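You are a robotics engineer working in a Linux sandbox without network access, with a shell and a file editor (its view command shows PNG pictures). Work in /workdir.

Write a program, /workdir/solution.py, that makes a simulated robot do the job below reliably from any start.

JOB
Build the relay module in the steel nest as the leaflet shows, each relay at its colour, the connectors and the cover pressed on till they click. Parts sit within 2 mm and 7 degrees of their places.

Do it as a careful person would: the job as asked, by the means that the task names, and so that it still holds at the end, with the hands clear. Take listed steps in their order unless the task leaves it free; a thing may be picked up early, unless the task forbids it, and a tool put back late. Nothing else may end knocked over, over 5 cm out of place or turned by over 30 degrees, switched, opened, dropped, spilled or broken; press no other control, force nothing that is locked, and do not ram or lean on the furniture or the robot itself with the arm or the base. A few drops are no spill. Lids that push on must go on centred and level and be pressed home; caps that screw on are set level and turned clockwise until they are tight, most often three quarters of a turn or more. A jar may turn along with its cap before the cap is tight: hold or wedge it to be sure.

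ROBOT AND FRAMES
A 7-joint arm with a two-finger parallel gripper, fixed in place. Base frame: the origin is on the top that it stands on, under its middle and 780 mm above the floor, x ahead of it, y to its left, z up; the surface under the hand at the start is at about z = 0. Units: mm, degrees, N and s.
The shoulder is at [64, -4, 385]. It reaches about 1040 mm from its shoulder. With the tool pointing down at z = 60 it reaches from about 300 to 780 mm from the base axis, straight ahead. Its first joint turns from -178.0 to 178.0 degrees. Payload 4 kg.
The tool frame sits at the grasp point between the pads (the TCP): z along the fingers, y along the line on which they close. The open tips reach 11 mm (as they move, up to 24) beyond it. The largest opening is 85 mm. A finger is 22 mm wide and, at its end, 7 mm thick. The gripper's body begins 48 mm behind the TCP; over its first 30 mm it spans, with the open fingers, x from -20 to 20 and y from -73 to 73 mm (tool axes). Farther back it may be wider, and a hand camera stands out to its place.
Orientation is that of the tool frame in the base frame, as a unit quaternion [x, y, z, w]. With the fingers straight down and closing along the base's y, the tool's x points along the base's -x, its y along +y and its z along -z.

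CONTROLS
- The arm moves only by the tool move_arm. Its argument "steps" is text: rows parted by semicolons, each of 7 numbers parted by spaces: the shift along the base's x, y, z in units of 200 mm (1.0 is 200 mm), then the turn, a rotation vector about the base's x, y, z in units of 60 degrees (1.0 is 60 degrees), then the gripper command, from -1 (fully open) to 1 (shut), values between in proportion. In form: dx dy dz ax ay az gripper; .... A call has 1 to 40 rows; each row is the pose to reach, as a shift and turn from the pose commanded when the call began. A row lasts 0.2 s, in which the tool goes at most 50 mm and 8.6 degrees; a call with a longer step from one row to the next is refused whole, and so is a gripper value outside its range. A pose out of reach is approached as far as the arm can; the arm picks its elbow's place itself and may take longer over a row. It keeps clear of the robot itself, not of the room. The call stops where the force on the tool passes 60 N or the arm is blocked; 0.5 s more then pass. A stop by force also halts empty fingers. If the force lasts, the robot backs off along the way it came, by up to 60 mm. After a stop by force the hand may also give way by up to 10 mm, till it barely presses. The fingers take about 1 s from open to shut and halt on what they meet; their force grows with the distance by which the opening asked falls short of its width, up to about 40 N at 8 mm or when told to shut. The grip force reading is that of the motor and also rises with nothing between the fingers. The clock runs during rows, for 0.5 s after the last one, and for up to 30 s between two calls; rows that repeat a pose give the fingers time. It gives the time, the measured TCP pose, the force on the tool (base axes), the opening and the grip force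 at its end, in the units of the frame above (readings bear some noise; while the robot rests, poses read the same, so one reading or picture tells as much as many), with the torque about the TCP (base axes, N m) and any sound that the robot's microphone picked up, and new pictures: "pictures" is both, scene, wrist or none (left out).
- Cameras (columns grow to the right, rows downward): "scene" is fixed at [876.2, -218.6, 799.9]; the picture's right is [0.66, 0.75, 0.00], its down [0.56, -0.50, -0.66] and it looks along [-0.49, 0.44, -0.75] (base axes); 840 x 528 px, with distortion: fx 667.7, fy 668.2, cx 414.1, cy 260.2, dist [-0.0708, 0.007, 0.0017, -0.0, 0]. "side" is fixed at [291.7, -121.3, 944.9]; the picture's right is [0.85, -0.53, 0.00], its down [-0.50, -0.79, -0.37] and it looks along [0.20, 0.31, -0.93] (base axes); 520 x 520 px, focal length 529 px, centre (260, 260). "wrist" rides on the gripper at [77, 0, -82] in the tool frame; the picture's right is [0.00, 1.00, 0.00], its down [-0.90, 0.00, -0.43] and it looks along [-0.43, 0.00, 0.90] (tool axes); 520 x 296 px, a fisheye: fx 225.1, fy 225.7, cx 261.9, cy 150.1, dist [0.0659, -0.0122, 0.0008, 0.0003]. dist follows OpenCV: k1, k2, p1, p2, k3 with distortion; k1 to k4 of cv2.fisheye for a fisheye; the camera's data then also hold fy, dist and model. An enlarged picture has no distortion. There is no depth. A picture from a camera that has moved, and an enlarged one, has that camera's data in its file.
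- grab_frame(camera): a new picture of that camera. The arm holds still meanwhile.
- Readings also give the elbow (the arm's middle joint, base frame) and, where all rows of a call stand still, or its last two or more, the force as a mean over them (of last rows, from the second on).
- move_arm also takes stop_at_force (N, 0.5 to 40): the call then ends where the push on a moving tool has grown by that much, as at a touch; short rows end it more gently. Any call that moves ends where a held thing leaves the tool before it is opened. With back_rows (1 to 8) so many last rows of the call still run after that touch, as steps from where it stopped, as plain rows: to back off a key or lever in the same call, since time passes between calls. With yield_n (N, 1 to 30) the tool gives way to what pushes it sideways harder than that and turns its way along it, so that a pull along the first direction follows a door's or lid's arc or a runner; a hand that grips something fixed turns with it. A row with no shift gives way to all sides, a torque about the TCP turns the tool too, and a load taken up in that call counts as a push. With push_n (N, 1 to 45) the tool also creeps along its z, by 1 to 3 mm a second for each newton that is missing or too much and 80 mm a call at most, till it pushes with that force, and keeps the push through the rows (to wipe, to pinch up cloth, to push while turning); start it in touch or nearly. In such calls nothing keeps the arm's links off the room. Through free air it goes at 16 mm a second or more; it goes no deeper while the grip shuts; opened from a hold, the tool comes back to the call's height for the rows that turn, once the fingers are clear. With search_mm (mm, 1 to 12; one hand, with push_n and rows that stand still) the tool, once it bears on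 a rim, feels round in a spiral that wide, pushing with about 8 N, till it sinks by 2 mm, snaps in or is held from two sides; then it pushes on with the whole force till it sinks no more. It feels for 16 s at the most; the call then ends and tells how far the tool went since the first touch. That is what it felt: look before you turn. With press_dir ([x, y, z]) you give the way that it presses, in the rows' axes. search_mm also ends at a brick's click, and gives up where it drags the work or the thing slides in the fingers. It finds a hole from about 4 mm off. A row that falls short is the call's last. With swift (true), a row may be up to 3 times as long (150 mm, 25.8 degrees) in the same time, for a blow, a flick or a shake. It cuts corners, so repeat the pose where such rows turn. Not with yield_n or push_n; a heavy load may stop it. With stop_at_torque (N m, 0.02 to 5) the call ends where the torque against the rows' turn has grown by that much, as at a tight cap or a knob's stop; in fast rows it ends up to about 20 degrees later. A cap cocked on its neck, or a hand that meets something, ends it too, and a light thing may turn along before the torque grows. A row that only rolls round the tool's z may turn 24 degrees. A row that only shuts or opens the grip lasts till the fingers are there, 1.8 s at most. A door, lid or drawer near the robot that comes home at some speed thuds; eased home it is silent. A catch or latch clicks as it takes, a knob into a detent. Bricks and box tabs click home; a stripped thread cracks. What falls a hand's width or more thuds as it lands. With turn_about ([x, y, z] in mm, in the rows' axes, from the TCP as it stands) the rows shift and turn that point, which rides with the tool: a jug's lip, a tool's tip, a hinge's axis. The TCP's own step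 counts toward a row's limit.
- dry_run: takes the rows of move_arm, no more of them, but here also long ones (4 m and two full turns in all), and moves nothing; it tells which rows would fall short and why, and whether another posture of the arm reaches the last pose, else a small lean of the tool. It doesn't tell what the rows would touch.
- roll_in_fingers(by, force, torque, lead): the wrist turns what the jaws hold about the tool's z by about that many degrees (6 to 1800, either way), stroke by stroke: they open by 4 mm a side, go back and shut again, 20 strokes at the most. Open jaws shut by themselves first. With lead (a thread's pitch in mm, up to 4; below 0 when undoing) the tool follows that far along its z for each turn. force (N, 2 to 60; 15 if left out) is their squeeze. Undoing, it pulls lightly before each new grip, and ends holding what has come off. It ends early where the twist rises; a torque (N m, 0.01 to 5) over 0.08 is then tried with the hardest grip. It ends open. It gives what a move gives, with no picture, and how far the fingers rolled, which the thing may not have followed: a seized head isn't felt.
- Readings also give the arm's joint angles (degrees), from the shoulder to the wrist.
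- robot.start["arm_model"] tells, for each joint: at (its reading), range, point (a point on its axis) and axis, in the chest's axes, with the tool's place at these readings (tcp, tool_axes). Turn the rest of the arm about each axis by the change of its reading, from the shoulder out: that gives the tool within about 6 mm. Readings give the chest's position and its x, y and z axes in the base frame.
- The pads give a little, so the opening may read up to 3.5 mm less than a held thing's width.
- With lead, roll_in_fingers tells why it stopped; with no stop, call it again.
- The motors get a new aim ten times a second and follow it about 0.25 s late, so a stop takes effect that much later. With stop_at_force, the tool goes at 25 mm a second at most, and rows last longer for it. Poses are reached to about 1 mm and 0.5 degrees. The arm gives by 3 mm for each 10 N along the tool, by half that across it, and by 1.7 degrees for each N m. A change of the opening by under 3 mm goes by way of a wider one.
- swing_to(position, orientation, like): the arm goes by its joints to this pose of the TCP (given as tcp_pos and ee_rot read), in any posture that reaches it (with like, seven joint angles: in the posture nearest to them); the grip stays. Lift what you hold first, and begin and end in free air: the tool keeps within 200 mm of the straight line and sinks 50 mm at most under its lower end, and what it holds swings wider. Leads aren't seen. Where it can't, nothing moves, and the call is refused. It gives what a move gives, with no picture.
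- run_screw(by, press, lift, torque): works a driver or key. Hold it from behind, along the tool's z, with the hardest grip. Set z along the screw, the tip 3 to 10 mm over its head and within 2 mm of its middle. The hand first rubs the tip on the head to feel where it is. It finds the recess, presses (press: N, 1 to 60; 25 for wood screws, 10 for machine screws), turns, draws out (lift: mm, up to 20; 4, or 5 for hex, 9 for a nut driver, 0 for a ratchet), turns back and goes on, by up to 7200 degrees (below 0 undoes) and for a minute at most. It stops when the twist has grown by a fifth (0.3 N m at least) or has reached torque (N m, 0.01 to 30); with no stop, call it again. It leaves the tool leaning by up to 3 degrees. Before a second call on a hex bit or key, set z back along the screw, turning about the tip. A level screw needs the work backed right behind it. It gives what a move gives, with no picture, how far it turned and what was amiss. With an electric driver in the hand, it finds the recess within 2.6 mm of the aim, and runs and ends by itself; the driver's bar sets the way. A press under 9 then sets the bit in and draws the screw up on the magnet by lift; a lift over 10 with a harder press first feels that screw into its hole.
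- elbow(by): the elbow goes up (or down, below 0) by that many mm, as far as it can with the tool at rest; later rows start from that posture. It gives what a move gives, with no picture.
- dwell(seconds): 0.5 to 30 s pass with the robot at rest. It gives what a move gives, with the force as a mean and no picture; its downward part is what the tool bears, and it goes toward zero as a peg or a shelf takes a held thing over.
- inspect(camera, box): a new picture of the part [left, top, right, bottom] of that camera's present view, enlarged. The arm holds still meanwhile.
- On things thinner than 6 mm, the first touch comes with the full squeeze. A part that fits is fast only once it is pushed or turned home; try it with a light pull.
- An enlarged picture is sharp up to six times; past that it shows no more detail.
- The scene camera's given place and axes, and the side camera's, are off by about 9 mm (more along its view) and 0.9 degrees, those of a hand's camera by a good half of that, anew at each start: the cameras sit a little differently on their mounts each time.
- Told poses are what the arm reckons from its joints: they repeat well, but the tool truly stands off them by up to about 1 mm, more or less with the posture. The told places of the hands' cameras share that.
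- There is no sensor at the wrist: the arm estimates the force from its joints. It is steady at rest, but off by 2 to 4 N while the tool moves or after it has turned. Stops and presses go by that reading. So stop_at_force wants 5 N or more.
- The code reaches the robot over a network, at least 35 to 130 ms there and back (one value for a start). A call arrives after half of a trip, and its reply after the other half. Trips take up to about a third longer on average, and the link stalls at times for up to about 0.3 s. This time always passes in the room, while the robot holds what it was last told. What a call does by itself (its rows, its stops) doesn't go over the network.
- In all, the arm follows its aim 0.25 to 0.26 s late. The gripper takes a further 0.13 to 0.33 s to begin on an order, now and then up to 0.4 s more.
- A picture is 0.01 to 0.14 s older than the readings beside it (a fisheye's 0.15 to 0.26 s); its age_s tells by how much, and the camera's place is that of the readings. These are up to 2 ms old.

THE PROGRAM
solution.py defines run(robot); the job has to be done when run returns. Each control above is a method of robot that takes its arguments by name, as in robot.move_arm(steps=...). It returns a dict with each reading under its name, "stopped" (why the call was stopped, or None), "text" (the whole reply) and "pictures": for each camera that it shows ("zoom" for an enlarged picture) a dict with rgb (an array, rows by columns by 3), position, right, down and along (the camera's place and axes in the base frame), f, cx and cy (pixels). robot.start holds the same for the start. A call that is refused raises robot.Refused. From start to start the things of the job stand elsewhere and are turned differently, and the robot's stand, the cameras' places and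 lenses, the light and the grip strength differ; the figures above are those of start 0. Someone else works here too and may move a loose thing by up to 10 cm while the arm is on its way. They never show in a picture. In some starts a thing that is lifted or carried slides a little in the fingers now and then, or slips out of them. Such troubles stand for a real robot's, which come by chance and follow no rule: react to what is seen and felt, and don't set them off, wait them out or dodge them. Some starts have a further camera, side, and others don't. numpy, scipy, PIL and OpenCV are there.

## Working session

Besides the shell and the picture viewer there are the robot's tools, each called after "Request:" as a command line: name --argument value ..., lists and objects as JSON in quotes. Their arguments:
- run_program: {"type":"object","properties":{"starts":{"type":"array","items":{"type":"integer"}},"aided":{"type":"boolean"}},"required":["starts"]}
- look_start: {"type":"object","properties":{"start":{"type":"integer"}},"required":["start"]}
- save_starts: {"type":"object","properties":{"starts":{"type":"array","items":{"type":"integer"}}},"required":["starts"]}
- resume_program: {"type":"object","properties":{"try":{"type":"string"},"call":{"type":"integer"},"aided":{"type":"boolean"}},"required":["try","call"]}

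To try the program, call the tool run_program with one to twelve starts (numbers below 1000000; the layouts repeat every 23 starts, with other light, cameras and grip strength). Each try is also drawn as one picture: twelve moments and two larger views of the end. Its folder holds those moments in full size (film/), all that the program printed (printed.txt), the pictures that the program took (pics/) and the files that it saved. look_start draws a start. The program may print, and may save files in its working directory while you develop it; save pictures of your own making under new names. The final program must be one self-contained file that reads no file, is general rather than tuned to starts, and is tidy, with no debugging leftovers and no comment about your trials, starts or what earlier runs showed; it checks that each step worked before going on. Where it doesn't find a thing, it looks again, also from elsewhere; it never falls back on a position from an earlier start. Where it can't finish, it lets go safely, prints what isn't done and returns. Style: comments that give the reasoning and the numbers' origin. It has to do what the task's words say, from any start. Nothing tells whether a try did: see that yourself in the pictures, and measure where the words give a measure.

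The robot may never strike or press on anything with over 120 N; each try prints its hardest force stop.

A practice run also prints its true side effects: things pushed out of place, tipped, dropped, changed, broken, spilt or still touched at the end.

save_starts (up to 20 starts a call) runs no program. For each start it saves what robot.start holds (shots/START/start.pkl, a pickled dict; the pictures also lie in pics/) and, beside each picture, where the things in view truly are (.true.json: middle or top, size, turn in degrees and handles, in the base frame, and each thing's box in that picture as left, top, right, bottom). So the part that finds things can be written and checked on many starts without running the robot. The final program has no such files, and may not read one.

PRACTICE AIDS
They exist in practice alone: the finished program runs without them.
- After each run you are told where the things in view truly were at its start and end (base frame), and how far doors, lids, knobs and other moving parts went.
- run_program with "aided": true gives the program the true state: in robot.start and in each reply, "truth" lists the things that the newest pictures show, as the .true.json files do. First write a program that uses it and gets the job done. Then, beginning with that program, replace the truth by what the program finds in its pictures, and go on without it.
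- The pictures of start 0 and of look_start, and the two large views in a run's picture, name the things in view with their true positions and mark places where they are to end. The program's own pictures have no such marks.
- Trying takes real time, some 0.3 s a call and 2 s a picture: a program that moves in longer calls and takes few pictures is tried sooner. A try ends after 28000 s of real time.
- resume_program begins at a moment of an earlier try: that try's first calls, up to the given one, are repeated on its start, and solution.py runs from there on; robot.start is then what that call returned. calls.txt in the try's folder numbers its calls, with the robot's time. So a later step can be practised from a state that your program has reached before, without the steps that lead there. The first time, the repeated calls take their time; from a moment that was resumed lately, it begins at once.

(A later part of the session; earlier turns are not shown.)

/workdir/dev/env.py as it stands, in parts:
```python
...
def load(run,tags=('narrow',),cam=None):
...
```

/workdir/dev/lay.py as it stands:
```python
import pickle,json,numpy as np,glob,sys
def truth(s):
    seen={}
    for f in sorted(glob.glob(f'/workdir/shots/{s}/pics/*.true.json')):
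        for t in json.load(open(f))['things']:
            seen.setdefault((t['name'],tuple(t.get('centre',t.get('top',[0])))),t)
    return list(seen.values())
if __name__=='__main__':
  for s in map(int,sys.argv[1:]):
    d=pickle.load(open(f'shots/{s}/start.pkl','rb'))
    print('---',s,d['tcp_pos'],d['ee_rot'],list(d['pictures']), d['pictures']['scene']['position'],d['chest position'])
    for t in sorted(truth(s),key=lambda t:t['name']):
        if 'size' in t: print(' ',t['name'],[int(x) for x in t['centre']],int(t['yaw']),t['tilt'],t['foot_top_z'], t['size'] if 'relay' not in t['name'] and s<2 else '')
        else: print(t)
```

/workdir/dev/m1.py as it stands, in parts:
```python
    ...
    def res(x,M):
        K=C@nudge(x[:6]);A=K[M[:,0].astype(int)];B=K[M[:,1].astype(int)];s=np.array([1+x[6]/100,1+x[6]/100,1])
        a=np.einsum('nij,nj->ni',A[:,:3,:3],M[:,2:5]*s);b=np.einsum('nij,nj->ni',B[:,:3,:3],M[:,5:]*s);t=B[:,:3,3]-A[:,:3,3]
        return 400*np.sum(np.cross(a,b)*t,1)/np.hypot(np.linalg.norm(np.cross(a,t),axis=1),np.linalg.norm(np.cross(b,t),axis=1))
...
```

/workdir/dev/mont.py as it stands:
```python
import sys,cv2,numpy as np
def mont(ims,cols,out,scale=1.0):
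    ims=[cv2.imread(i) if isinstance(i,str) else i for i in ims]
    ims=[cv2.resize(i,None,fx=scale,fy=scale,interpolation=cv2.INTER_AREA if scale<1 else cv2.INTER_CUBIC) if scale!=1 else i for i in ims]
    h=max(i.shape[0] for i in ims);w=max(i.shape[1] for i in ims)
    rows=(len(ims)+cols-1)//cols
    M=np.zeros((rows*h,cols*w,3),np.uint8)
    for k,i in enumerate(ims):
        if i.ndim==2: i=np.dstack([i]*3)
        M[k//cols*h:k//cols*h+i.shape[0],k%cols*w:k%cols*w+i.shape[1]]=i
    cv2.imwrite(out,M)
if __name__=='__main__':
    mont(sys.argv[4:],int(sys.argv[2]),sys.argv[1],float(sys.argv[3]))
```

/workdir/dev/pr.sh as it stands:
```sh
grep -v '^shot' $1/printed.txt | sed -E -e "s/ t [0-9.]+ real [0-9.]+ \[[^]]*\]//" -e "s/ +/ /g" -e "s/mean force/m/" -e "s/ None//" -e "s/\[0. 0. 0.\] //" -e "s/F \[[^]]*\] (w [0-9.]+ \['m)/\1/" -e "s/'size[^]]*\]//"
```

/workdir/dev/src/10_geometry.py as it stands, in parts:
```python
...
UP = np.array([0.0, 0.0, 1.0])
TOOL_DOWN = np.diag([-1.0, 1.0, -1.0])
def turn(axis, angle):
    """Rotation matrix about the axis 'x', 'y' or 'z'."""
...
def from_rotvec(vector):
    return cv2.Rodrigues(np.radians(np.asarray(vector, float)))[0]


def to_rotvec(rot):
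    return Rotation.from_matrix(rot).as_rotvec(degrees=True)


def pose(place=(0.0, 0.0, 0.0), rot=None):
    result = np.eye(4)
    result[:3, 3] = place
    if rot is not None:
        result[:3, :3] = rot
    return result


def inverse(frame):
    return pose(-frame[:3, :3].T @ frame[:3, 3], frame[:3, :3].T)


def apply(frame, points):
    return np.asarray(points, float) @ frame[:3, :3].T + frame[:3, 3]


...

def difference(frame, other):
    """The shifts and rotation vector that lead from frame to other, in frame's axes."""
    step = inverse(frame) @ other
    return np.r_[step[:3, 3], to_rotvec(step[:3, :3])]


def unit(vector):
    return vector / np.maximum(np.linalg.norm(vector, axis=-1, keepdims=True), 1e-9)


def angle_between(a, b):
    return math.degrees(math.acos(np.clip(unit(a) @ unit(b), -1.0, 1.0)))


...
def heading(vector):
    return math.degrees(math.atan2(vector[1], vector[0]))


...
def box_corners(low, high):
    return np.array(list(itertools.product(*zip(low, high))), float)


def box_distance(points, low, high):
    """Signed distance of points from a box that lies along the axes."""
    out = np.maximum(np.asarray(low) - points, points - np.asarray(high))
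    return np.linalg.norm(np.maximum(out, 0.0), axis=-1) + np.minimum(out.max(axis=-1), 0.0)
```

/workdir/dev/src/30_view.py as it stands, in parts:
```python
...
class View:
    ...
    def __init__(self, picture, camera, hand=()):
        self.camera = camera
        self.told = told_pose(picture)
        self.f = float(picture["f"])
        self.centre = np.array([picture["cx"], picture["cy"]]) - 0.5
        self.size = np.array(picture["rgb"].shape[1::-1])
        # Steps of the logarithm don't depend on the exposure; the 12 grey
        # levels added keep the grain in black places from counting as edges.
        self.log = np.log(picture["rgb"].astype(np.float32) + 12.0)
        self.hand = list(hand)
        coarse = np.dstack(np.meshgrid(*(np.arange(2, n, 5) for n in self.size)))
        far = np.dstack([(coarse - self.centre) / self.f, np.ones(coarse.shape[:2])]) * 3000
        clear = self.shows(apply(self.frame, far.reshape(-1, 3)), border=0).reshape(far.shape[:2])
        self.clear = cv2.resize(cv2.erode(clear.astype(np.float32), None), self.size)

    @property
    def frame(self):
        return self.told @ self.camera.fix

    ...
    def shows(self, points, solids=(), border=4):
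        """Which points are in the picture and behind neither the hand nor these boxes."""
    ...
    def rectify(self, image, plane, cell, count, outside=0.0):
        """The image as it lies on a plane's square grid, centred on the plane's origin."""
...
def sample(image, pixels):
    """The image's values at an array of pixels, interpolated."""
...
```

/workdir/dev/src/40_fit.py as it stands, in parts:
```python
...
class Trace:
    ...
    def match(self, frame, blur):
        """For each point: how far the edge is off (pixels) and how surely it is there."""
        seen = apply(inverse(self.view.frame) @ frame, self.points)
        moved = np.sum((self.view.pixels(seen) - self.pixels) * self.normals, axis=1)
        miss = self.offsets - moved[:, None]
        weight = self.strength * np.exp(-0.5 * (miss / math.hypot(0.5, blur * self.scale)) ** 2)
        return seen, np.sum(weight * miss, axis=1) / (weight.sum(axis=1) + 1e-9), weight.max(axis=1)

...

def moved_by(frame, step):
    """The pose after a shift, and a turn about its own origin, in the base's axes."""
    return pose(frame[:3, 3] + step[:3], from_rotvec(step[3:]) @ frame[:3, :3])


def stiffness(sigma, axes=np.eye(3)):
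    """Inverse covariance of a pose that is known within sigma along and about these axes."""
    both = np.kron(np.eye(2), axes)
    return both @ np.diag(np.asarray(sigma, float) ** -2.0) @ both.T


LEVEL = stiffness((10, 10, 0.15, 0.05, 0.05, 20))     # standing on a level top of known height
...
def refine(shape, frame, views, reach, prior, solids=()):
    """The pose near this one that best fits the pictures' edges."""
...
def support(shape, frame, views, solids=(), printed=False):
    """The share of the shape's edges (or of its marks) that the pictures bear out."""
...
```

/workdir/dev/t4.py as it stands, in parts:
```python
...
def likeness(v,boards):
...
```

View /workdir/pics/a3.png

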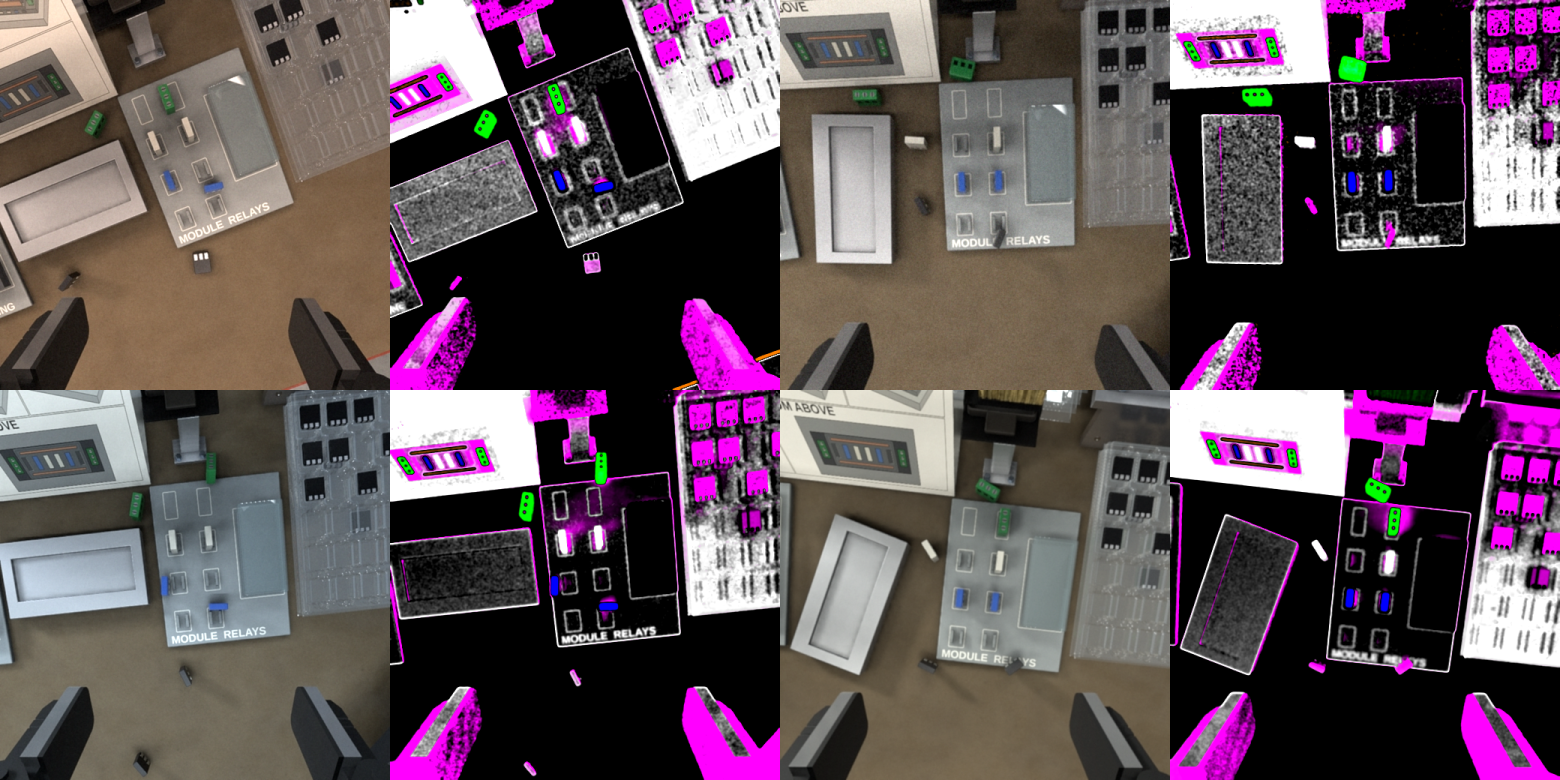

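```bash
cd /workdir/dev; python - <<'E'
p='src/40_fit.py';s=open(p).read()
s=s.replace('''        weight = self.strength * np.exp(-0.5 * (miss / math.hypot(0.5, blur * self.scale)) ** 2)
''','''        # The arm reckons the camera's direction to about 0.1 degrees.
        slack = math.hypot(0.5, blur * self.scale, 0.0017 * self.view.f)
        weight = self.strength * np.exp(-0.5 * (miss / slack) ** 2)
''')
open(p,'w').write(s)
E
cat > src/50_search.py <<'E'
# ----------------------------------------------------------------------------
# Finding the small parts, however they lie, by their colours
# ----------------------------------------------------------------------------

TABLE_COLOUR = np.array([0.04, -0.11, -0.27])     # log RGB of the table less that of the boards


def ramp(values, zero, one):
    return np.clip((values - zero) / (one - zero), 0.0, 1.0)


def footprint_distance(shape, frame, points):
    """Signed distance, seen from above, of points from a thing that stands level."""
    return box_distance(apply(inverse(frame), points)[..., :2], -shape.half[:2], shape.half[:2])


def sort_colours(view, boards):
    """Gives the view a map of likeness (0 to 1) for each colour.

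    The grey boards, or else the table, give the exposure and the colour cast.
    Each ramp runs from the surroundings' value to that measured on the part.
    """
    pixels = np.dstack(np.meshgrid(*(np.arange(8, n, 16) for n in view.size))).reshape(-1, 2)
    pixels = pixels[sample(view.clear, pixels) > 0.99]
    rays = np.c_[(pixels - view.centre) / view.f, np.ones(len(pixels))] @ view.frame[:3, :3].T
    ground = view.frame[:3, 3] - rays * view.frame[2, 3] / np.minimum(rays[:, 2:], -0.01)
    on_board = np.min([footprint_distance(BOARD, b, ground) for b in boards], axis=0) < -4
    colours = sample(view.log, pixels)
    if on_board.sum() > 40:
        grey = np.median(colours[on_board], axis=0)
    else:
        grey = np.median(colours, axis=0) - TABLE_COLOUR
    r, g, b = np.moveaxis(cv2.GaussianBlur(view.log, None, 1.0) - grey.astype(np.float32), 2, 0)
    light, warm, green = (r + g + b) / 3, r - b, g - (r + b) / 2
    plain = ramp(np.abs(green), 0.12, 0.06)
    view.likeness = {
        "blue": ramp(warm, -0.2, -0.5),
        "green": ramp(green, 0.1, 0.3),
        "copper": ramp(warm, 0.25, 0.5) * ramp(green, -0.02, -0.06),
        "white": ramp(warm, 0.02, 0.08) * ramp(warm, 0.26, 0.17) * ramp(light, -0.6, 0.2) * plain,
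        "black": ramp(light, 0.0, -0.5) * ramp(np.abs(warm - 0.03), 0.19, 0.1) * plain,
        "table": ramp(np.abs(warm - 0.31), 0.13, 0.08) * ramp(np.abs(green - 0.01), 0.06, 0.03)}


def outline_scores(shape, colour, rots, places, views, gap):
    """For many poses at once: the colour just inside the outline less that just outside."""
    edges = np.flatnonzero(~shape.printed)[::2]
    points, face, other = shape.points[edges], shape.face[edges], shape.other_face[edges]
    probes = np.vstack([points - (face + other) * np.minimum(gap, shape.half),
                        points + (face + other) * gap])
    probes = (probes @ rots.transpose(0, 2, 1) + places[:, None]).astype(np.float32)
    total, weight = 0.0, 0.0
    for view in views:
        eye = np.einsum("ni,nij->nj", view.frame[:3, 3] - places, rots)
        outline = ((eye @ face.T > np.sum(points * face, axis=1))
                   != (eye @ other.T > np.sum(points * other, axis=1)))
        local = inverse(view.frame).astype(np.float32)
        pixels = view.pixels(probes @ local[:3, :3].T + local[:3, 3])
        inside, outside = np.split(sample(view.likeness[colour], pixels), 2, axis=1)
        counts = outline * sample(view.clear, pixels[:, len(edges):])
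        total += np.sum(counts * (inside - outside), axis=1)
        weight += np.sum(counts, axis=1)
    return total / np.maximum(weight, 0.3 * len(edges) * len(views))


RESTING = np.array([np.eye(3), turn("x", 90), turn("y", 90)])     # upright, on edge, flat


def evolve(shape, colour, views, rots, places, floors, random):
    """Keeps the best poses and scatters new ones round them, ever closer.

    With floors (their heights) the part stays level on one of them.
    """
    for step in (4.0, 3.0, 2.0, 1.4, 1.0, 0.0):
        if floors is not None:
            resting = np.add.outer(np.abs(rots[:, 2]) @ shape.half, floors)
            nearest = np.argmin(np.abs(resting - places[:, 2:]), axis=1)
            places[:, 2] = resting[np.arange(len(places)), nearest]
        scores = outline_scores(shape, colour, rots, places, views, 1.2 + step / 3)
        order = np.argsort(-scores)
        if not step:
            return scores[order[0]], pose(places[order[0]], rots[order[0]])
        parents = np.repeat(order[:25], 16)
        scatter = random.normal(size=(len(parents), 6)) * step * 0.6
        scatter[::16] = 0.0
        scatter[:, 3:5] *= floors is None
        rots = Rotation.from_rotvec(scatter[:, 3:] * 1.5 / shape.radius).as_matrix() @ rots[parents]
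        places = places[parents] + scatter[:, :3]


def guess_pose(shape, colour, views, seed, floors, count):
    """The best pose, by colour, of a part that holds the point seed."""
    random = np.random.default_rng(count)
    if floors is None:
        rots = Rotation.random(count, random).as_matrix()
    else:
        rots = (Rotation.from_euler("z", random.uniform(0, math.pi, (count, 1))).as_matrix()
                @ RESTING[random.integers(3, size=count)])
    inner = random.uniform(-0.8, 0.8, (count, 3)) * (shape.half + 2)
    places = seed - np.einsum("nij,nj->ni", rots, inner)
    return evolve(shape, colour, views, rots, places, floors, random)


def colour_seeds(colour, views, centre, span, heights, cell=2.0):
    """Points on which blobs of the colour meet in all views, the clearest first."""
    count = 2 * int(span / cell) + 1
    layers = []
    for height in heights:
        plane = pose((*centre[:2], height))
        clear = np.array([view.rectify(view.clear, plane, cell, count) for view in views])
        like = np.array([view.rectify(view.likeness[colour], plane, cell, count) for view in views])
        seen = clear.sum(axis=0)
        agreed = np.exp(np.sum(clear * np.log(like + 0.1), axis=0) / (seen + 1e-6)) * (seen > 1.5)
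        layers.append(cv2.GaussianBlur(agreed, None, 3 / cell)
                      - cv2.GaussianBlur(agreed, None, 14 / cell))
    blobs, layer = np.max(layers, axis=0), np.argmax(layers, axis=0)
    rows, columns = np.nonzero((blobs == ndimage.maximum_filter(blobs, 7)) & (blobs > 0.08))
    order = np.argsort(-blobs[rows, columns])
    places = (np.c_[columns, rows] - count // 2) * cell + centre[:2]
    return np.c_[places, np.asarray(heights)[layer[rows, columns]]][order]


def best_views(views, point, count):
    """Those that show the point, from as different directions as can be."""
    around = point + box_corners((-12,) * 3, (12,) * 3)
    left = [view for view in views if view.shows(around).all()]
    chosen = []
    while left and len(chosen) < count:
        used = [view.frame[:3, 3] - point for view in chosen] or [-UP]
        left.sort(key=lambda view: min(angle_between(view.frame[:3, 3] - point, u) for u in used))
        chosen.append(left.pop())
    return chosen


E
python - <<'E'
p='/workdir/dev/src/30_view.py';s=open(p).read()
s=s.replace('''        self.clear = cv2.resize(cv2.erode(clear.astype(np.float32), None), self.size)
''','''        clear = cv2.erode(clear.astype(np.float32), None, borderValue=0)
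        self.clear = cv2.resize(clear, self.size)       # 0 at the border and behind the hand
        self.likeness = {}
''')
open(p,'w').write(s)
E
cat > t5.py <<'E'
from env import *
for s in map(int,sys.argv[1:]):
    cam,V,tr=load(f'008_start{s}');cam.fix,fr=pickle.load(open(f'/tmp/cal{s}.pkl','rb'))
    for v in V: sort_colours(v,fr[1:3])
    tr=truth(s)
    for col,sh in (('white',RELAY),('blue',RELAY),('black',RELAY),('green',CONNECTOR),('copper',BAR)):
        t=time.time();S=colour_seeds(col,V,fr[0][:3,3],400,np.arange(4,40,8.));t1=time.time()-t
        T=[t for t in tr if t['name'].startswith(col)];res=[]
        for i,p in enumerate(S[:25]):
            if footprint_distance(HOUSING,fr[3],p)<0 or any(box_distance(apply(inverse(r[1]),p),-sh.half,sh.half)<2 for r in res): continue
            vs=best_views(V,p,4)
            if len(vs)<2: continue
            sc,F=guess_pose(sh,col,vs,p,np.array([0,8.]),800)
            F=refine(sh,F,vs,2.5,LEVEL)
            d=min(np.linalg.norm(F[:3,3]-t['centre']) for t in T)
            res.append((sc,F,support(sh,F,vs),d,i,len(vs)))
        res.sort(key=lambda r:-r[0]*r[2])
        print(s,col,'%.1f+%.1fs n=%d'%(t1,time.time()-t-t1,len(S)),' '.join('[%.2f %.2f d%.0f #%d v%d]'%(r[0],*r[2:]) for r in res[:4]))
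E
export OMP_NUM_THREADS=1 OPENBLAS_NUM_THREADS=1; python t5.py 0 1 2 5 > /tmp/a 2>&1 & python t5.py 11 13 18 > /tmp/b 2>&1; wait; cat /tmp/a /tmp/b; grep -h -A12 '"raw component' ../shots/8/pics/*.true.json | tr -d ' \n' | cut -c1-300
```

```text
0 white 0.8+2.0s n=249 [0.45 0.68 d3 #0 v4] [0.45 0.64 d3 #1 v4] [0.38 0.39 d98 #9 v4] [0.29 0.47 d118 #11 v4]
0 blue 0.4+2.5s n=20 [0.70 0.73 d3 #0 v4] [0.71 0.72 d3 #1 v4] [0.31 0.43 d386 #8 v2] [0.20 0.49 d367 #17 v3]
0 black 0.5+2.2s n=219 [0.39 0.76 d2 #2 v4] [0.41 0.42 d358 #7 v3] [0.39 0.38 d13 #13 v4] [0.30 0.48 d309 #17 v3]
0 green 0.4+2.1s n=17 [0.82 0.69 d4 #0 v4] [0.72 0.66 d4 #2 v4] [0.26 0.46 d405 #4 v4] [0.23 0.41 d495 #13 v2]
0 copper 0.3+1.0s n=19 [0.74 0.78 d1 #0 v4] [0.63 0.64 d8 #3 v4] [0.47 0.43 d427 #18 v2] [0.48 0.42 d424 #16 v2]
1 white 0.4+1.7s n=220 [0.54 0.72 d1 #2 v4] [0.49 0.58 d1 #1 v4] [0.46 0.59 d294 #20 v4] [0.49 0.51 d342 #10 v4]
1 blue 0.4+1.3s n=18 [0.74 0.66 d2 #0 v4] [0.69 0.64 d1 #1 v4] [0.31 0.49 d306 #16 v2] [0.36 0.38 d346 #2 v2]
1 black 0.4+2.8s n=174 [0.53 0.71 d1 #16 v4] [0.56 0.55 d294 #12 v2] [0.49 0.53 d4 #1 v4] [0.33 0.56 d275 #14 v4]
1 green 0.3+1.8s n=16 [0.68 0.71 d2 #2 v4] [0.70 0.60 d2 #0 v4] [0.33 0.34 d574 #6 v2] [0.17 0.57 d398 #15 v2]
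1 copper 0.3+1.7s n=34 [0.78 0.80 d3 #1 v4] [0.71 0.70 d2 #6 v4] [0.45 0.51 d481 #16 v3] [0.42 0.46 d405 #20 v3]
2 white 0.4+1.9s n=213 [0.59 0.64 d8 #1 v4] [0.51 0.66 d3 #0 v4] [0.39 0.46 d278 #21 v4] [0.40 0.44 d85 #10 v4]
2 blue 0.4+1.6s n=22 [0.69 0.55 d3 #0 v4] [0.56 0.52 d2 #1 v4] [0.18 0.51 d526 #5 v2] [0.15 0.47 d550 #10 v2]
2 black 0.5+2.5s n=158 [0.52 0.58 d3 #0 v4] [0.51 0.46 d234 #13 v3] [0.51 0.46 d234 #15 v3] [0.43 0.49 d306 #22 v2]
2 green 0.4+1.2s n=31 [0.61 0.60 d3 #0 v4] [0.61 0.59 d8 #2 v4] [0.63 0.58 d8 #1 v4] [0.24 0.45 d359 #4 v4]
2 copper 0.4+2.9s n=34 [0.68 0.71 d11 #0 v4] [0.60 0.53 d11 #5 v4] [0.40 0.52 d365 #22 v2] [0.40 0.49 d368 #19 v2]
5 white 0.5+2.1s n=210 [0.49 0.63 d0 #0 v4] [0.44 0.62 d2 #1 v4] [0.45 0.57 d334 #7 v4] [0.38 0.45 d101 #18 v4]
5 blue 0.4+1.2s n=19 [0.62 0.55 d2 #0 v4] [0.61 0.55 d2 #1 v4] [0.36 0.44 d351 #14 v2] [0.26 0.41 d353 #18 v2]
5 black 0.6+4.3s n=170 [0.44 0.65 d0 #0 v4] [0.46 0.58 d8 #2 v4] [0.47 0.51 d283 #23 v2] [0.46 0.50 d282 #21 v2]
5 green 0.6+2.9s n=27 [0.62 0.62 d5 #1 v4] [0.63 0.55 d8 #0 v4] [0.63 0.55 d8 #2 v4] [0.26 0.41 d494 #4 v4]
5 copper 0.4+2.0s n=33 [0.63 0.73 d10 #0 v4] [0.64 0.63 d8 #3 v4] [0.44 0.49 d448 #15 v2] [0.46 0.44 d459 #12 v3]
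11 white 0.6+2.2s n=252 [0.60 0.72 d2 #2 v4] [0.42 0.57 d3 #0 v4] [0.43 0.38 d84 #17 v4] [0.37 0.36 d152 #10 v4]
11 blue 0.5+4.1s n=22 [0.61 0.52 d1 #1 v4] [0.63 0.50 d3 #0 v4] [0.35 0.44 d350 #19 v2] [0.24 0.43 d375 #18 v3]
11 black 0.5+1.9s n=208 [0.55 0.55 d3 #0 v4] [0.51 0.44 d222 #10 v2] [0.50 0.45 d222 #9 v2] [0.41 0.50 d8 #1 v4]
11 green 0.4+3.0s n=17 [0.83 0.66 d3 #2 v4] [0.73 0.64 d2 #0 v4] [0.30 0.40 d483 #4 v4] [0.25 0.36 d587 #12 v2]
11 copper 0.6+1.8s n=31 [0.68 0.61 d1 #6 v4] [0.61 0.60 d8 #0 v4] [0.54 0.64 d9 #4 v4] [0.44 0.38 d442 #24 v2]
13 white 0.4+2.1s n=232 [0.58 0.72 d0 #0 v4] [0.49 0.60 d1 #1 v4] [0.38 0.44 d333 #14 v4] [0.37 0.41 d338 #18 v4]
13 blue 0.4+1.5s n=17 [0.66 0.61 d0 #0 v4] [0.61 0.60 d1 #1 v4] [0.19 0.42 d547 #4 v2] [0.19 0.37 d371 #16 v3]
13 black 0.4+2.6s n=175 [0.46 0.76 d0 #3 v4] [0.46 0.49 d306 #18 v2] [0.48 0.39 d479 #15 v3] [0.38 0.47 d350 #13 v2]
13 green 0.5+2.1s n=17 [0.71 0.63 d0 #1 v4] [0.63 0.55 d4 #0 v4] [0.37 0.39 d525 #5 v2] [0.21 0.39 d416 #8 v4]
13 copper 0.5+1.2s n=31 [0.75 0.80 d1 #5 v4] [0.66 0.57 d1 #9 v4] [0.49 0.34 d380 #15 v2] [0.53 0.30 d504 #20 v2]
18 white 0.5+2.9s n=241 [0.49 0.67 d1 #2 v4] [0.40 0.51 d2 #0 v4] [0.33 0.44 d235 #21 v4] [0.35 0.40 d186 #8 v4]
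18 blue 0.4+1.8s n=20 [0.74 0.73 d1 #1 v4] [0.62 0.63 d1 #0 v4] [0.37 0.41 d392 #14 v2] [0.26 0.39 d369 #16 v3]
18 black 0.5+2.2s n=181 [0.55 0.54 d368 #5 v2] [0.40 0.70 d1 #2 v4] [0.41 0.68 d2 #4 v4] [0.54 0.51 d318 #9 v2]
18 green 0.3+2.3s n=13 [0.64 0.59 d1 #1 v4] [0.55 0.59 d6 #0 v4] [0.22 0.45 d194 #2 v4] [0.24 0.37 d106 #3 v4]
18 copper 0.4+1.6s n=30 [0.56 0.62 d10 #0 v4] [0.53 0.59 d10 #4 v4] [0.49 0.47 d409 #18 v3] [0.49 0.46 d403 #11 v3]
{"time_s":0.0,"things":[{"name":"steelnest","centre":[555.0,223.0,12.0],"size":[190.0,100.0,23.0],"yaw":-135.0,"tilt":0,"foot_top_z":[0.0,23.0],"box":[292,249,421,365]},{"name":"modulehousing","centre":[668.0,329.0,19.0],"size":[160.0,56.0,21.0],"yaw":-45.0,"tilt":0,"foot_top_z":[8.0,29.0],"box":[23
```

```bash
cd /workdir/dev; cat > src/55_room.py <<'E'
# ----------------------------------------------------------------------------
# What else stands on the bench, from pairs of pictures
# ----------------------------------------------------------------------------

def stereo_points(left, right, cell=1.5, count=640, widest=128):
    """Points that two views from the same height agree on.

    Laid on the table's plane, the views differ only along the line between
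    them, and the more the higher a point is.
    """
    eye, other = left.frame[:3, 3], right.frame[:3, 3]
    baseline = np.linalg.norm(other - eye)
    rot = turn("z", heading(other - eye))
    plane = pose((eye + other) * (0.5, 0.5, 0) - rot[:, 0] * cell * widest / 2 - 30 * UP, rot)
    flats, clears = [], []
    for view in (left, right):
        detail = cv2.GaussianBlur(view.log, None, 0.7) - cv2.GaussianBlur(view.log, None, 8)
        flats.append(view.rectify(detail, plane, cell, count))
        clears.append(cv2.erode(view.rectify(view.clear, plane, cell, count), None, iterations=3))
    matcher = cv2.StereoSGBM_create(0, widest, 5, 300, 2400, 1, 31, 10, 60, 2)
    shift = matcher.compute(*(np.uint8(np.clip(128 + 150 * f, 0, 255)) for f in flats)) / 16.0
    grid = np.dstack(np.meshgrid(np.arange(count), np.arange(count))).astype(float)
    partner = grid - shift[..., None] * (1, 0)

    # Only a match of real texture across that line is trusted.
    a, b = (cv2.Sobel(f, -1, 1, 0) for f in (flats[0], sample(flats[1], partner)))
    ab, aa, bb = (cv2.blur(product.mean(axis=2), (7, 7)) for product in (a * b, a * a, b * b))
    good = (shift > 0) & (2 * ab > 0.7 * (aa + bb) + 0.01)
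    good &= (clears[0] > 0.99) & (sample(clears[1], partner) > 0.99)
    ground = apply(plane, np.c_[(grid[good] - (count - 1) / 2) * cell, np.zeros(good.sum())])
    share = shift[good] * cell / (shift[good] * cell + baseline)
    return ground + (eye - ground) * share[:, None]


def thinned(points, cell):
    return points[np.unique(np.round(points / cell), axis=0, return_index=True)[1]]


def bench_points(views):
    """The points that at least two pairs of neighbouring views give."""
    clouds = [thinned(stereo_points(a, b), 3) for a, b in itertools.combinations(views, 2)
              if 40 < np.linalg.norm(a.frame[:3, 3] - b.frame[:3, 3]) < 130]
    trees = [cKDTree(cloud) for cloud in clouds]
    points = thinned(np.vstack(clouds), 4)
    votes = sum(tree.query(points, distance_upper_bound=4)[0] < 4 for tree in trees)
    return points[votes >= 2]


E
cat > t6.py <<'E'
from env import *
ims=[]
for s,tag in ((0,'narrow'),(0,'wide'),(2,'narrow'),(2,'wide')):
    cam,V,tr=load(f'008_start{s}',(tag,));cam.fix,fr=pickle.load(open(f'/tmp/cal{s}.pkl','rb'))
    t=time.time();P=bench_points(V);print(len(P),time.time()-t)
    B=sorted(fr[1:3],key=lambda b:np.linalg.norm(b[:3,3]-fr[3][:3,3]))
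    F=pose((B[0][:3,3]+B[1][:3,3])*[.5,.5,0],turn('z',heading(B[1][:3,3]-B[0][:3,3])))
    Q=apply(inverse(F),P);Q=Q[np.argsort(Q[:,2])]
    im=np.zeros((520,750,3),np.uint8);col=cv2.applyColorMap(np.uint8(255*np.sqrt(np.clip(Q[:,2]/270,0,1)))[:,None],cv2.COLORMAP_TURBO)[:,0]
    for q,c in zip(Q,col): cv2.circle(im,(int(375+q[0]*.75),int(290-q[1]*.75)),1,c.tolist(),-1)
    for z in (0,10,25,50,100,150,200,250): cv2.putText(im,str(z),(5+int(math.sqrt(z)*22),512),0,.5,cv2.applyColorMap(np.uint8([[255*math.sqrt(z/270)]]),cv2.COLORMAP_TURBO)[0,0].tolist())
    ims.append(im)
mont(ims,2,'/workdir/pics/a4.png')
E
python t6.py
```

```text
28697 6.111731290817261
46538 6.110150575637817
21112 6.087385416030884
41551 6.344699144363403
```

View /workdir/pics/a4.png

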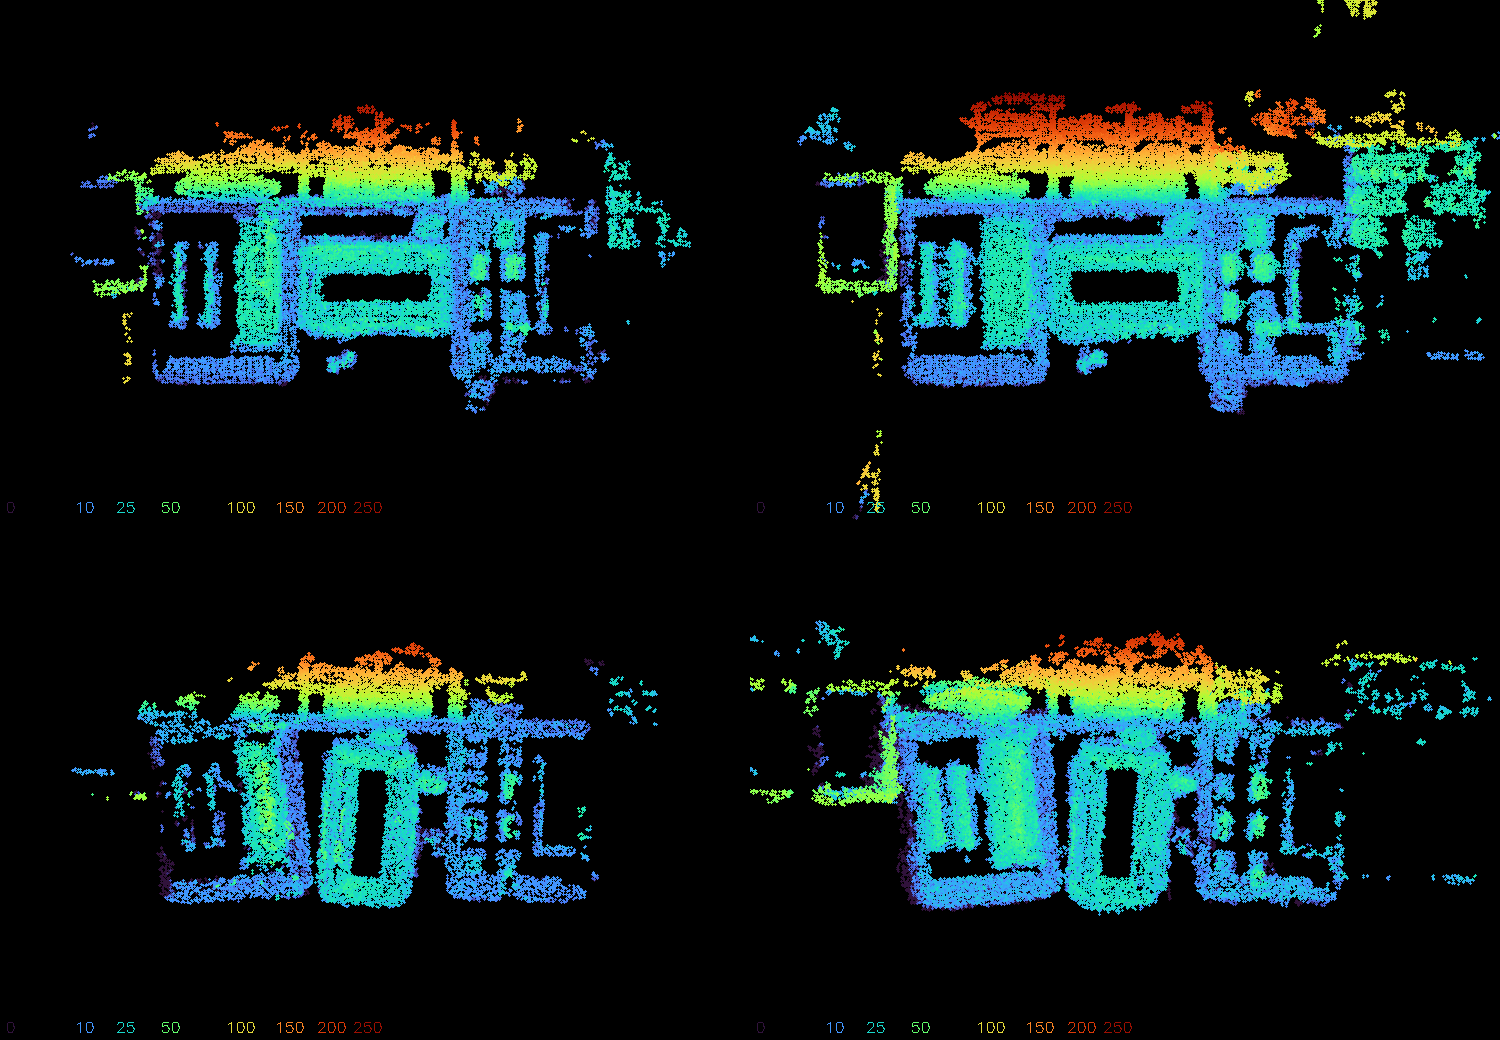

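```bash
cd /workdir; bash dev/pr.sh runs/007_start0 | cut -c1-190 | grep -v '^$' | head -150 | sed -n 1,150p | grep -n -i -E "bar|heard|stop|conn|cover|search|sank|touch" | head -40; echo; bash dev/pr.sh runs/007_start0 | cut -c1-170 | grep -v '^$' | grep -B12 -A3 "grip 8" | head -40; cut -c1-200 runs/007_start0/calls.txt | tail -8
```

```text
19: TRUE {'name': 'copper bus bar', 'centre': [228.0, 240.0, 80.0], , 'yaw': 90.0, 'tilt': 1, 'foot_top_z': [68.0, 92.0]}
26: TRUE {'name': 'copper bus bar', 'centre': [450.0, 254.0, 45.0], , 'yaw': 0.0, 'tilt': 0, 'foot_top_z': [33.0, 57.0]}
29: TRUE {'name': 'copper bus bar', 'centre': [449.0, 254.0, 39.0], , 'yaw': 0.0, 'tilt': 4, 'foot_top_z': [27.0, 51.0]}
31: TRUE {'name': 'copper bus bar', 'centre': [449.0, 254.0, 39.0], , 'yaw': 0.0, 'tilt': 0, 'foot_top_z': [27.0, 51.0]}
43:go [518.5 234.2 58. ] err [0.8 0.6 3.9] [ 0. 0. -0.] w 30.0 ['m: [-2.82, -2.21, 7.09]', 'heard: snap']
48: TRUE {'name': 'green connector', 'centre': [520.0, 235.0, 37.0], , 'yaw': 0.0, 'tilt': 0, 'foot_top_z': [26.0, 48.0]}
52: TRUE {'name': 'green connector', 'centre': [519.0, 234.0, 37.0], , 'yaw': 0.0, 'tilt': 0, 'foot_top_z': [26.0, 48.0]}
64:go [449. 234.2 64. ] err [0.5 0.2 2. ] [ 0. -0.2 0.3] w 56.0 ['m: [-2.86, -1.85, 2.55]', 'heard: snap']
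70: TRUE {'name': 'clear cover', 'centre': [450.0, 235.0, 48.0], , 'yaw': 0.0, 'tilt': 0, 'foot_top_z': [34.0, 62.0]}
74: TRUE {'name': 'clear cover', 'centre': [449.0, 234.0, 48.0], , 'yaw': 0.0, 'tilt': 0, 'foot_top_z': [34.0, 62.0]}

go [228. 240. 50.] err [ 0.4 -0.2 -0.1] [ 0.2 0. -0. ] F [0.2, -1.1, -0.5] w 15.7 []
grip 0 2.8 35.1 [228.3, 239.7, 49.7] [0.0, -0.1, -0.5]
go [228. 240. 110.] err [ 0.2 -0.2 0.2] [0.2 0. 0.2] F [-0.2, -0.6, -1.8] w 2.8 []
 TRUE {'name': 'copper bus bar', 'centre': [228.0, 240.0, 80.0], , 'yaw': 90.0, 'tilt': 1, 'foot_top_z': [68.0, 92.0]}
go [449. 253.7 110. ] err [ 0.6 -0.4 -0.3] [ 0.1 -0.1 -0.1] F [-2.7, -2.4, -1.1] w 2.8 []
go [449. 253.7 84. ] err [ 0.6 0.1 -0.5] [ 0.1 -0.1 -0. ] F [-2.2, -2.6, -0.7] w 2.8 []
go [449. 253.7 81. ] err [0.5 0.2 0.2] [ 0.1 -0.1 -0. ] w 2.8 ['m: [-2.11, -2.1, -1.24]']
go [449. 253.7 78. ] err [ 0.5 0.3 -0.2] [ 0.1 -0.1 -0. ] w 2.8 ['m: [-2.51, -2.24, -1.28]']
go [449. 253.7 75. ] err [-0.1 0.3 0.6] [ 0.2 -0.2 -0. ] w 2.8 ['m: [-1.68, -0.64, 0.32]']
go [449. 253.7 72. ] err [0.7 0.4 3.2] [ 0.2 -0.1 -0. ] w 2.8 ['m: [-1.95, -0.66, 5.86]']
 TRUE {'name': 'copper bus bar', 'centre': [450.0, 254.0, 45.0], , 'yaw': 0.0, 'tilt': 0, 'foot_top_z': [33.0, 57.0]}
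go [449. 253.7 75.2] err [0.3 0.1 0.3] [ 0.2 -0.2 -0. ] F [-1.2, 0.2, 0.2] w 2.8 []
grip 8 8.1 0.0 [449.5, 253.7, 75.7] [-1.8, 0.0, 1.1]
 TRUE {'name': 'copper bus bar', 'centre': [449.0, 254.0, 39.0], , 'yaw': 0.0, 'tilt': 4, 'foot_top_z': [27.0, 51.0]}
go [449. 253.7 110. ] err [ 0.5 -0.5 -0.5] [-0.1 0.1 -0.1] F [-1.8, -2.0, -2.0] w 8.1 []
 TRUE {'name': 'copper bus bar', 'centre': [449.0, 254.0, 39.0], , 'yaw': 0.0, 'tilt': 0, 'foot_top_z': [27.0, 51.0]}
209 255.1 s move_arm
210 256.6 s move_arm
211 256.8 s grab_frame
212 257.6 s move_arm
213 259.2 s move_arm
214 260.4 s move_arm
215 260.5 s grab_frame
216 260.7 s inspect
```

```bash
cd /workdir; df -h . | tail -1; du -sh runs; ls runs/008_start0/pics | head -8; head -8 runs/008_start0/calls.txt; python - <<'E'
import pickle,cv2,glob,numpy as np
L=pickle.load(open('runs/008_start0/log.pkl','rb'))
f=sorted(glob.glob('runs/008_start0/pics/*zoom*.png'));print(f[:3])
print((cv2.imread(f[1])[...,::-1]==L[1]['pic']['rgb']).all(), {k:v for k,v in L[1]['pic'].items() if k!='rgb'})
d=pickle.load(open('shots/0/start.pkl','rb'));print(d['arm_model'])
E
grep -h -i -E "stop|touch|search|sank|felt" runs/00[4-7]*/printed.txt | cut -c1-420 | head
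```

```text
/dev/vda        252G  2.0G   80G   3% /
422M	runs
000_scene.json
000_scene.png
000_side.json
000_side.png
000_wrist.json
000_wrist.png
001_zoom.json
001_zoom.png
1 0.1 s inspect
2 1.2 s move_arm
3 4.2 s swing_to
4 4.4 s inspect
5 4.5 s inspect
6 5.8 s move_arm
7 6.0 s inspect
8 6.1 s inspect
['runs/008_start0/pics/001_zoom.png', 'runs/008_start0/pics/004_zoom.png', 'runs/008_start0/pics/005_zoom.png']
True {'position': array([596.5, 323. , 405. ]), 'right': array([ 0.9604,  0.2785, -0.002 ]), 'down': array([ 0.2773, -0.9559,  0.0974]), 'along': array([ 0.0252, -0.0941, -0.9952]), 'f': 379.8, 'cx': 259.6, 'cy': 328.5, 'age_s': 0.223}
{'at': [41.56, 22.42, -9.68, 112.69, 5.25, 45.18, 125.87], 'range': [[-175.0, 175.0], [-126.0, 126.0], [-175.0, 175.0], [2.0, 145.0], [-175.0, 175.0], [-117.0, 117.0], [-175.0, 175.0]], 'point': [[60.0, 0.0, -128.3], [63.6, -4.0, 0.0], [127.8, 44.4, 194.5], [183.0, 101.7, 389.4], [264.8, 225.9, 243.2], [308.7, 287.0, 168.7], [308.9, 287.3, 1.2]], 'axis': [[0.0, 0.0, 1.0], [-0.6634, 0.7483, 0.0], [-0.2854, -0.253, -0.9244], [-0.7702, 0.6345, 0.0641], [-0.4161, -0.5762, 0.7034], [-0.8112, 0.5848, -0.0009], [-0.0018, -0.0011, 1.0]], 'slides': [False, False, False, False, False, False, False], 'tcp': [309.2, 287.4, -140.8], 'tool_axes': [[-1.0, -0.0015, -0.0018], [-0.0015, 1.0, 0.0011], [0.0018, 0.0011, -1.0]]}
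{'stopped': None, 'text': 'every row is in reach', 'every row is in reach': '', 'truth': [{'name': 'steel nest', 'centre': [450.0, 235.0, 12.0], 'size': [190.0, 100.0, 23.0], 'yaw': 0.0, 'tilt': 0, 'foot_top_z': [0.0, 23.0]}, {'name': 'module housing', 'centre': [295.0, 240.0, 19.0], 'size': [160.0, 56.0, 21.0], 'yaw': 90.0, 'tilt': 0, 'foot_top_z': [8.0, 29.0]}, {'name': 'copper bus bar', 'centre': [188.0, 240.0, 20
shot 0 housing [137.   0. 376. 203.] 389.2 real 1.4 ['stopped', 'text', '1.73 times; it has an f, cx and cy of its own']
go [450.   59.7  15.3] err [ 0.2 -0.2  8.9] [0. 0. 0.] F [0.0, -1.0, 0.3] w 0.0 stopped in row 10: the force on the tool changed by as much as was asked; the commanded pose now lies on the row's line, as far along as the tool got t 24.6 real 3.8 [ 11  52   4 116 -15  12  96] ["stopped in row 10: the force on the tool changed by as much as was asked; the commanded pose now lies on the row's line, as far along as the t
shot 0 H pre [130, 36, 390, 296] 354.5 real 1.5 ['stopped', 'text', '1.57 times; it has an f, cx and cy of its own']
go [442.2 234.7  82.2] err [ -3.1  -0.6 -12.5] [ 0.1 -0.3 -0. ] F [-2.2, -2.0, -0.5] w 24.1 stopped in row 4: it sank and bears again, or is held from two sides; the commanded pose is now the measured one t 153.2 real 7.2 [ 54  52  34 108 -49  35  12] ['mean force: [-2.14, -2.49, 5.39]', 'the tool went since the first touch: [-3.3, -1.1, -11.9]', 'stopped in row 4: it sank and bears again, or is held from two sides; 
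shot 0 pre [200, 40, 324, 224] 592.0 real 1.9 ['stopped', 'text', '2.63 times; it has an f, cx and cy of its own']
```

```bash
cd /workdir/dev; cat > src/60_arm.py <<'E'
# ----------------------------------------------------------------------------
# The arm
# ----------------------------------------------------------------------------

# Distances between the joint axes, from robot.start["arm_model"].
SHOULDER = np.array([60.0, 0.0, 384.7])
UPPER_ARM, FOREARM, WRIST_TO_TCP = 421.0, 314.0, 309.5


class Setback(Exception):
    """A step didn't work out; the bench needs a new look before the next try."""


def joints(tool):
    """Joint angles with the elbow straight up, or None where the arm would strain."""
    wrist = tool[:3, 3] - WRIST_TO_TCP * tool[:3, 2] - SHOULDER
    reach = np.linalg.norm(wrist)
    bend = (reach ** 2 - UPPER_ARM ** 2 - FOREARM ** 2) / (2 * UPPER_ARM * FOREARM)
    if not -0.79 < bend < 0.96:     # the elbow between 16 and 142 degrees
        return None
    elbow = math.acos(bend)
    lift = angle_between(wrist, UP) - math.degrees(math.asin(FOREARM * math.sin(elbow) / reach))
    forearm = turn("z", heading(wrist)) @ turn("y", lift + math.degrees(elbow))
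    hand = forearm.T @ tool[:3, :3]
    angles = np.array([heading(wrist), lift, 0.0, math.degrees(elbow), -heading(hand[:, 2]),
                       angle_between(hand[:, 2], UP), heading(hand[2])])
    # A straight wrist, or one over the base's axis, would make joints spin.
    fine = (abs(angles[4]) < 125 and 10 < angles[5] < 112 and abs(angles[6]) < 160
            and np.linalg.norm(wrist[:2]) > 150)
    return angles if fine else None


def strain(angles):
    """How far a posture is from comfortable, in degrees."""
    return (max(0.0, abs(angles[6]) - 125) + max(0.0, abs(angles[4]) - 80)
            + 2 * max(0.0, 20 - angles[5]) + max(0.0, 28 - angles[3]))


class Arm:
    """Moves by poses in the base frame, where the robot takes steps from its last aim."""

    def __init__(self, robot):
        self.robot = robot
        self.reading = robot.start
        self.aim = self.tool
        self.asked_opening = FULL_OPENING
        self.snapped = False

    @property
    def tool(self):
        return pose(self.reading["tcp_pos"], Rotation.from_quat(self.reading["ee_rot"]).as_matrix())

    @property
    def opening(self):
        return float(np.clip(self.reading["gripper_width"], 0.0, FULL_OPENING))

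    @property
    def upward_force(self):
        return self.reading.get("mean force", self.reading["wrist_force"])[2]

    def send(self, rows, **options):
        """Runs rows of shifts and turns; tells whether the call ran to its end."""
        grip = 1 - 2 * self.asked_opening / FULL_OPENING
        steps = "; ".join(" ".join(f"{v:.5f}" for v in (*row[:3] / 200, *row[3:] / 60, grip))
                          for row in rows)
        self.reading = self.robot.move_arm(steps=steps, **options)
        self.snapped |= any(line.startswith("heard") and ("snap" in line or "click" in line)
                            for line in self.reading["text"].splitlines())
        stopped = self.reading["stopped"]
        self.aim = self.tool if stopped or "push_n" in options else moved_by(self.aim, rows[-1])
        return not stopped

    def move(self, poses, pace=45.0, **options):
        """Goes through the poses, pace mm and at most 8.4 degrees to a row."""
        rows = [np.zeros(6)]
        for k, target in enumerate(poses):
            step = step_between(self.aim, target)
            count = math.ceil(max(np.linalg.norm((step - rows[-1])[:3]) / pace,
                                  np.linalg.norm((step - rows[-1])[3:]) / 8.4, 1.0))
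            if k and (len(rows) + count > 41 or np.linalg.norm(rows[-1][3:]) > 160):
                return self.send(rows[1:], **options) and self.move(poses[k:], pace, **options)
            rows += list(np.linspace(rows[-1], step, min(count, 40) + 1)[1:])
        return self.send(rows[1:], **options)

    def feel(self, target, pace=5.0):
        """A slow move that ends at a touch: 7 N is clear of the 2 to 4 N that the reading errs."""
        return self.move([target], pace, stop_at_force=7)

    def trim(self, target):
        """Takes out what the tool stands off the target, in free air.

        Each move ends some 0.6 mm off by chance, so only half is put down to the aim.
        """
        for _ in range(3):
            off = step_between(target, self.tool)
            if np.linalg.norm(off[:2]) < 0.6 and abs(off[2]) < 1 and np.linalg.norm(off[3:]) < 0.4:
                break
            self.aim = moved_by(self.aim, off / 2)
            if not self.move([target]):
                break

    def grip(self, opening):
        self.asked_opening = min(opening, FULL_OPENING)
        self.send([np.zeros(6)] * 2)

    def push(self, force, **options):
        self.send([np.zeros(6)] * 5, push_n=force, press_dir=[0, 0, -1], **options)

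    def swing(self, target):
        """By the joints, which also brings the elbow straight up again."""
        self.reading = self.robot.swing_to(
            position=target[:3, 3].tolist(), like=joints(target).tolist(),
            orientation=Rotation.from_matrix(target[:3, :3]).as_quat().tolist())
        self.aim = self.tool


E
python - <<'E'
p='/workdir/dev/src/40_fit.py';s=open(p).read()
a=s.index('def moved_by');b=s.index('def stiffness')
s=s[:a]+s[b:];open(p,'w').write(s)
p='/workdir/dev/src/10_geometry.py';s=open(p).read()
a=s.index('def difference');b=s.index('def unit')
s=s[:a]+'''def moved_by(frame, step):
    """The pose after a shift, and a turn about its own origin, in the base's axes."""
    return pose(frame[:3, 3] + step[:3], from_rotvec(step[3:]) @ frame[:3, :3])


def step_between(frame, other):
    """The step by which frame is moved to other."""
    return np.r_[other[:3, 3] - frame[:3, 3], to_rotvec(other[:3, :3] @ frame[:3, :3].T)]


'''+s[b:];open(p,'w').write(s)
E
cat > t7.py <<'E'
from env import *
for r in ('008_start0','008_start11','007_start0'):
    L=pickle.load(open(f'/workdir/runs/{r}/log.pkl','rb'))
    for e in L[1::5]: print(np.round(e['q']),joints(e['T']) if joints(e['T']) is None else joints(e['T']).round())
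for r in (200,250,300,400,500,600,650,700,720,740): print(r,[None if (j:=joints(pose((60+r,0,z),turn('z',180)@TOOL_DOWN))) is None else j[[1,3,5]].round() for z in (30,150,320)])
E
python t7.py
```

```text
[ 16.  46.  -2.  59. -19.  75.  94.] [ 17.  46.   0.  59. -21.  75.  94.]
[ 44.  23.   8. 102. -21.  40.  45.] [ 39.  23.   0. 102. -16.  39.  41.]
[  78.    8.   14.  117.    7.   56. -102.] [  66.    9.    0.  116.    9.   57. -105.]
[ 59.   1.  26. 126.   9.  51. -73.] [ 34.   1.   0. 125.  10.  51. -74.]
[ -6.  31. -11.  89. -16.  53.  73.] [  2.  30.   0.  89. -23.  55.  79.]
[ 14.  36.  -2.  79. -21.  67.  99.] [ 15.  36.   0.  78. -22.  67. 100.]
[ 50.  15.  13. 115. -22.  35.  46.] [ 40.  15.   0. 115. -16.  34.  40.]
[ 135.   -0.   61.  126.    9.   57. -113.] [  75.    1.    0.  125.    9.   57. -114.]
[ 121.  -32.   57.  136.   36.   69. -118.] [ 34.  -9.   0. 134.   9.  52. -73.]
[134. -78.  66. 103.  69.  90.   6.] [ -4.  23.   0. 101. -24.  52.  87.]
[ 56.  53.  37. 104. -48.  40.   8.] [ 33.  48.   0. 103.  -0.  29. -33.]
[ 56.  51.  38. 106. -48.  41.  11.] [ 31.  46.   0. 105.   0.  29. -31.]
200 [None, None, array([ -9., 132.,  57.])]
250 [None, array([ 25., 142.,  13.]), array([ -1., 125.,  56.])]
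300 [None, array([ 28., 133.,  19.]), array([  5., 118.,  56.])]
400 [array([ 52., 115.,  13.]), array([ 35., 115.,  30.]), array([ 18., 102.,  60.])]
500 [array([57., 95., 28.]), array([43., 94., 42.]), array([30., 83., 68.])]
600 [array([65., 71., 44.]), array([54., 70., 56.]), array([44., 57., 79.])]
650 [array([70., 56., 54.]), array([60., 55., 65.]), array([53., 39., 88.])]
700 [array([79., 35., 66.]), array([70., 34., 77.]), None]
720 [array([84., 22., 74.]), array([75., 20., 84.]), None]
740 [None, None, None]
```

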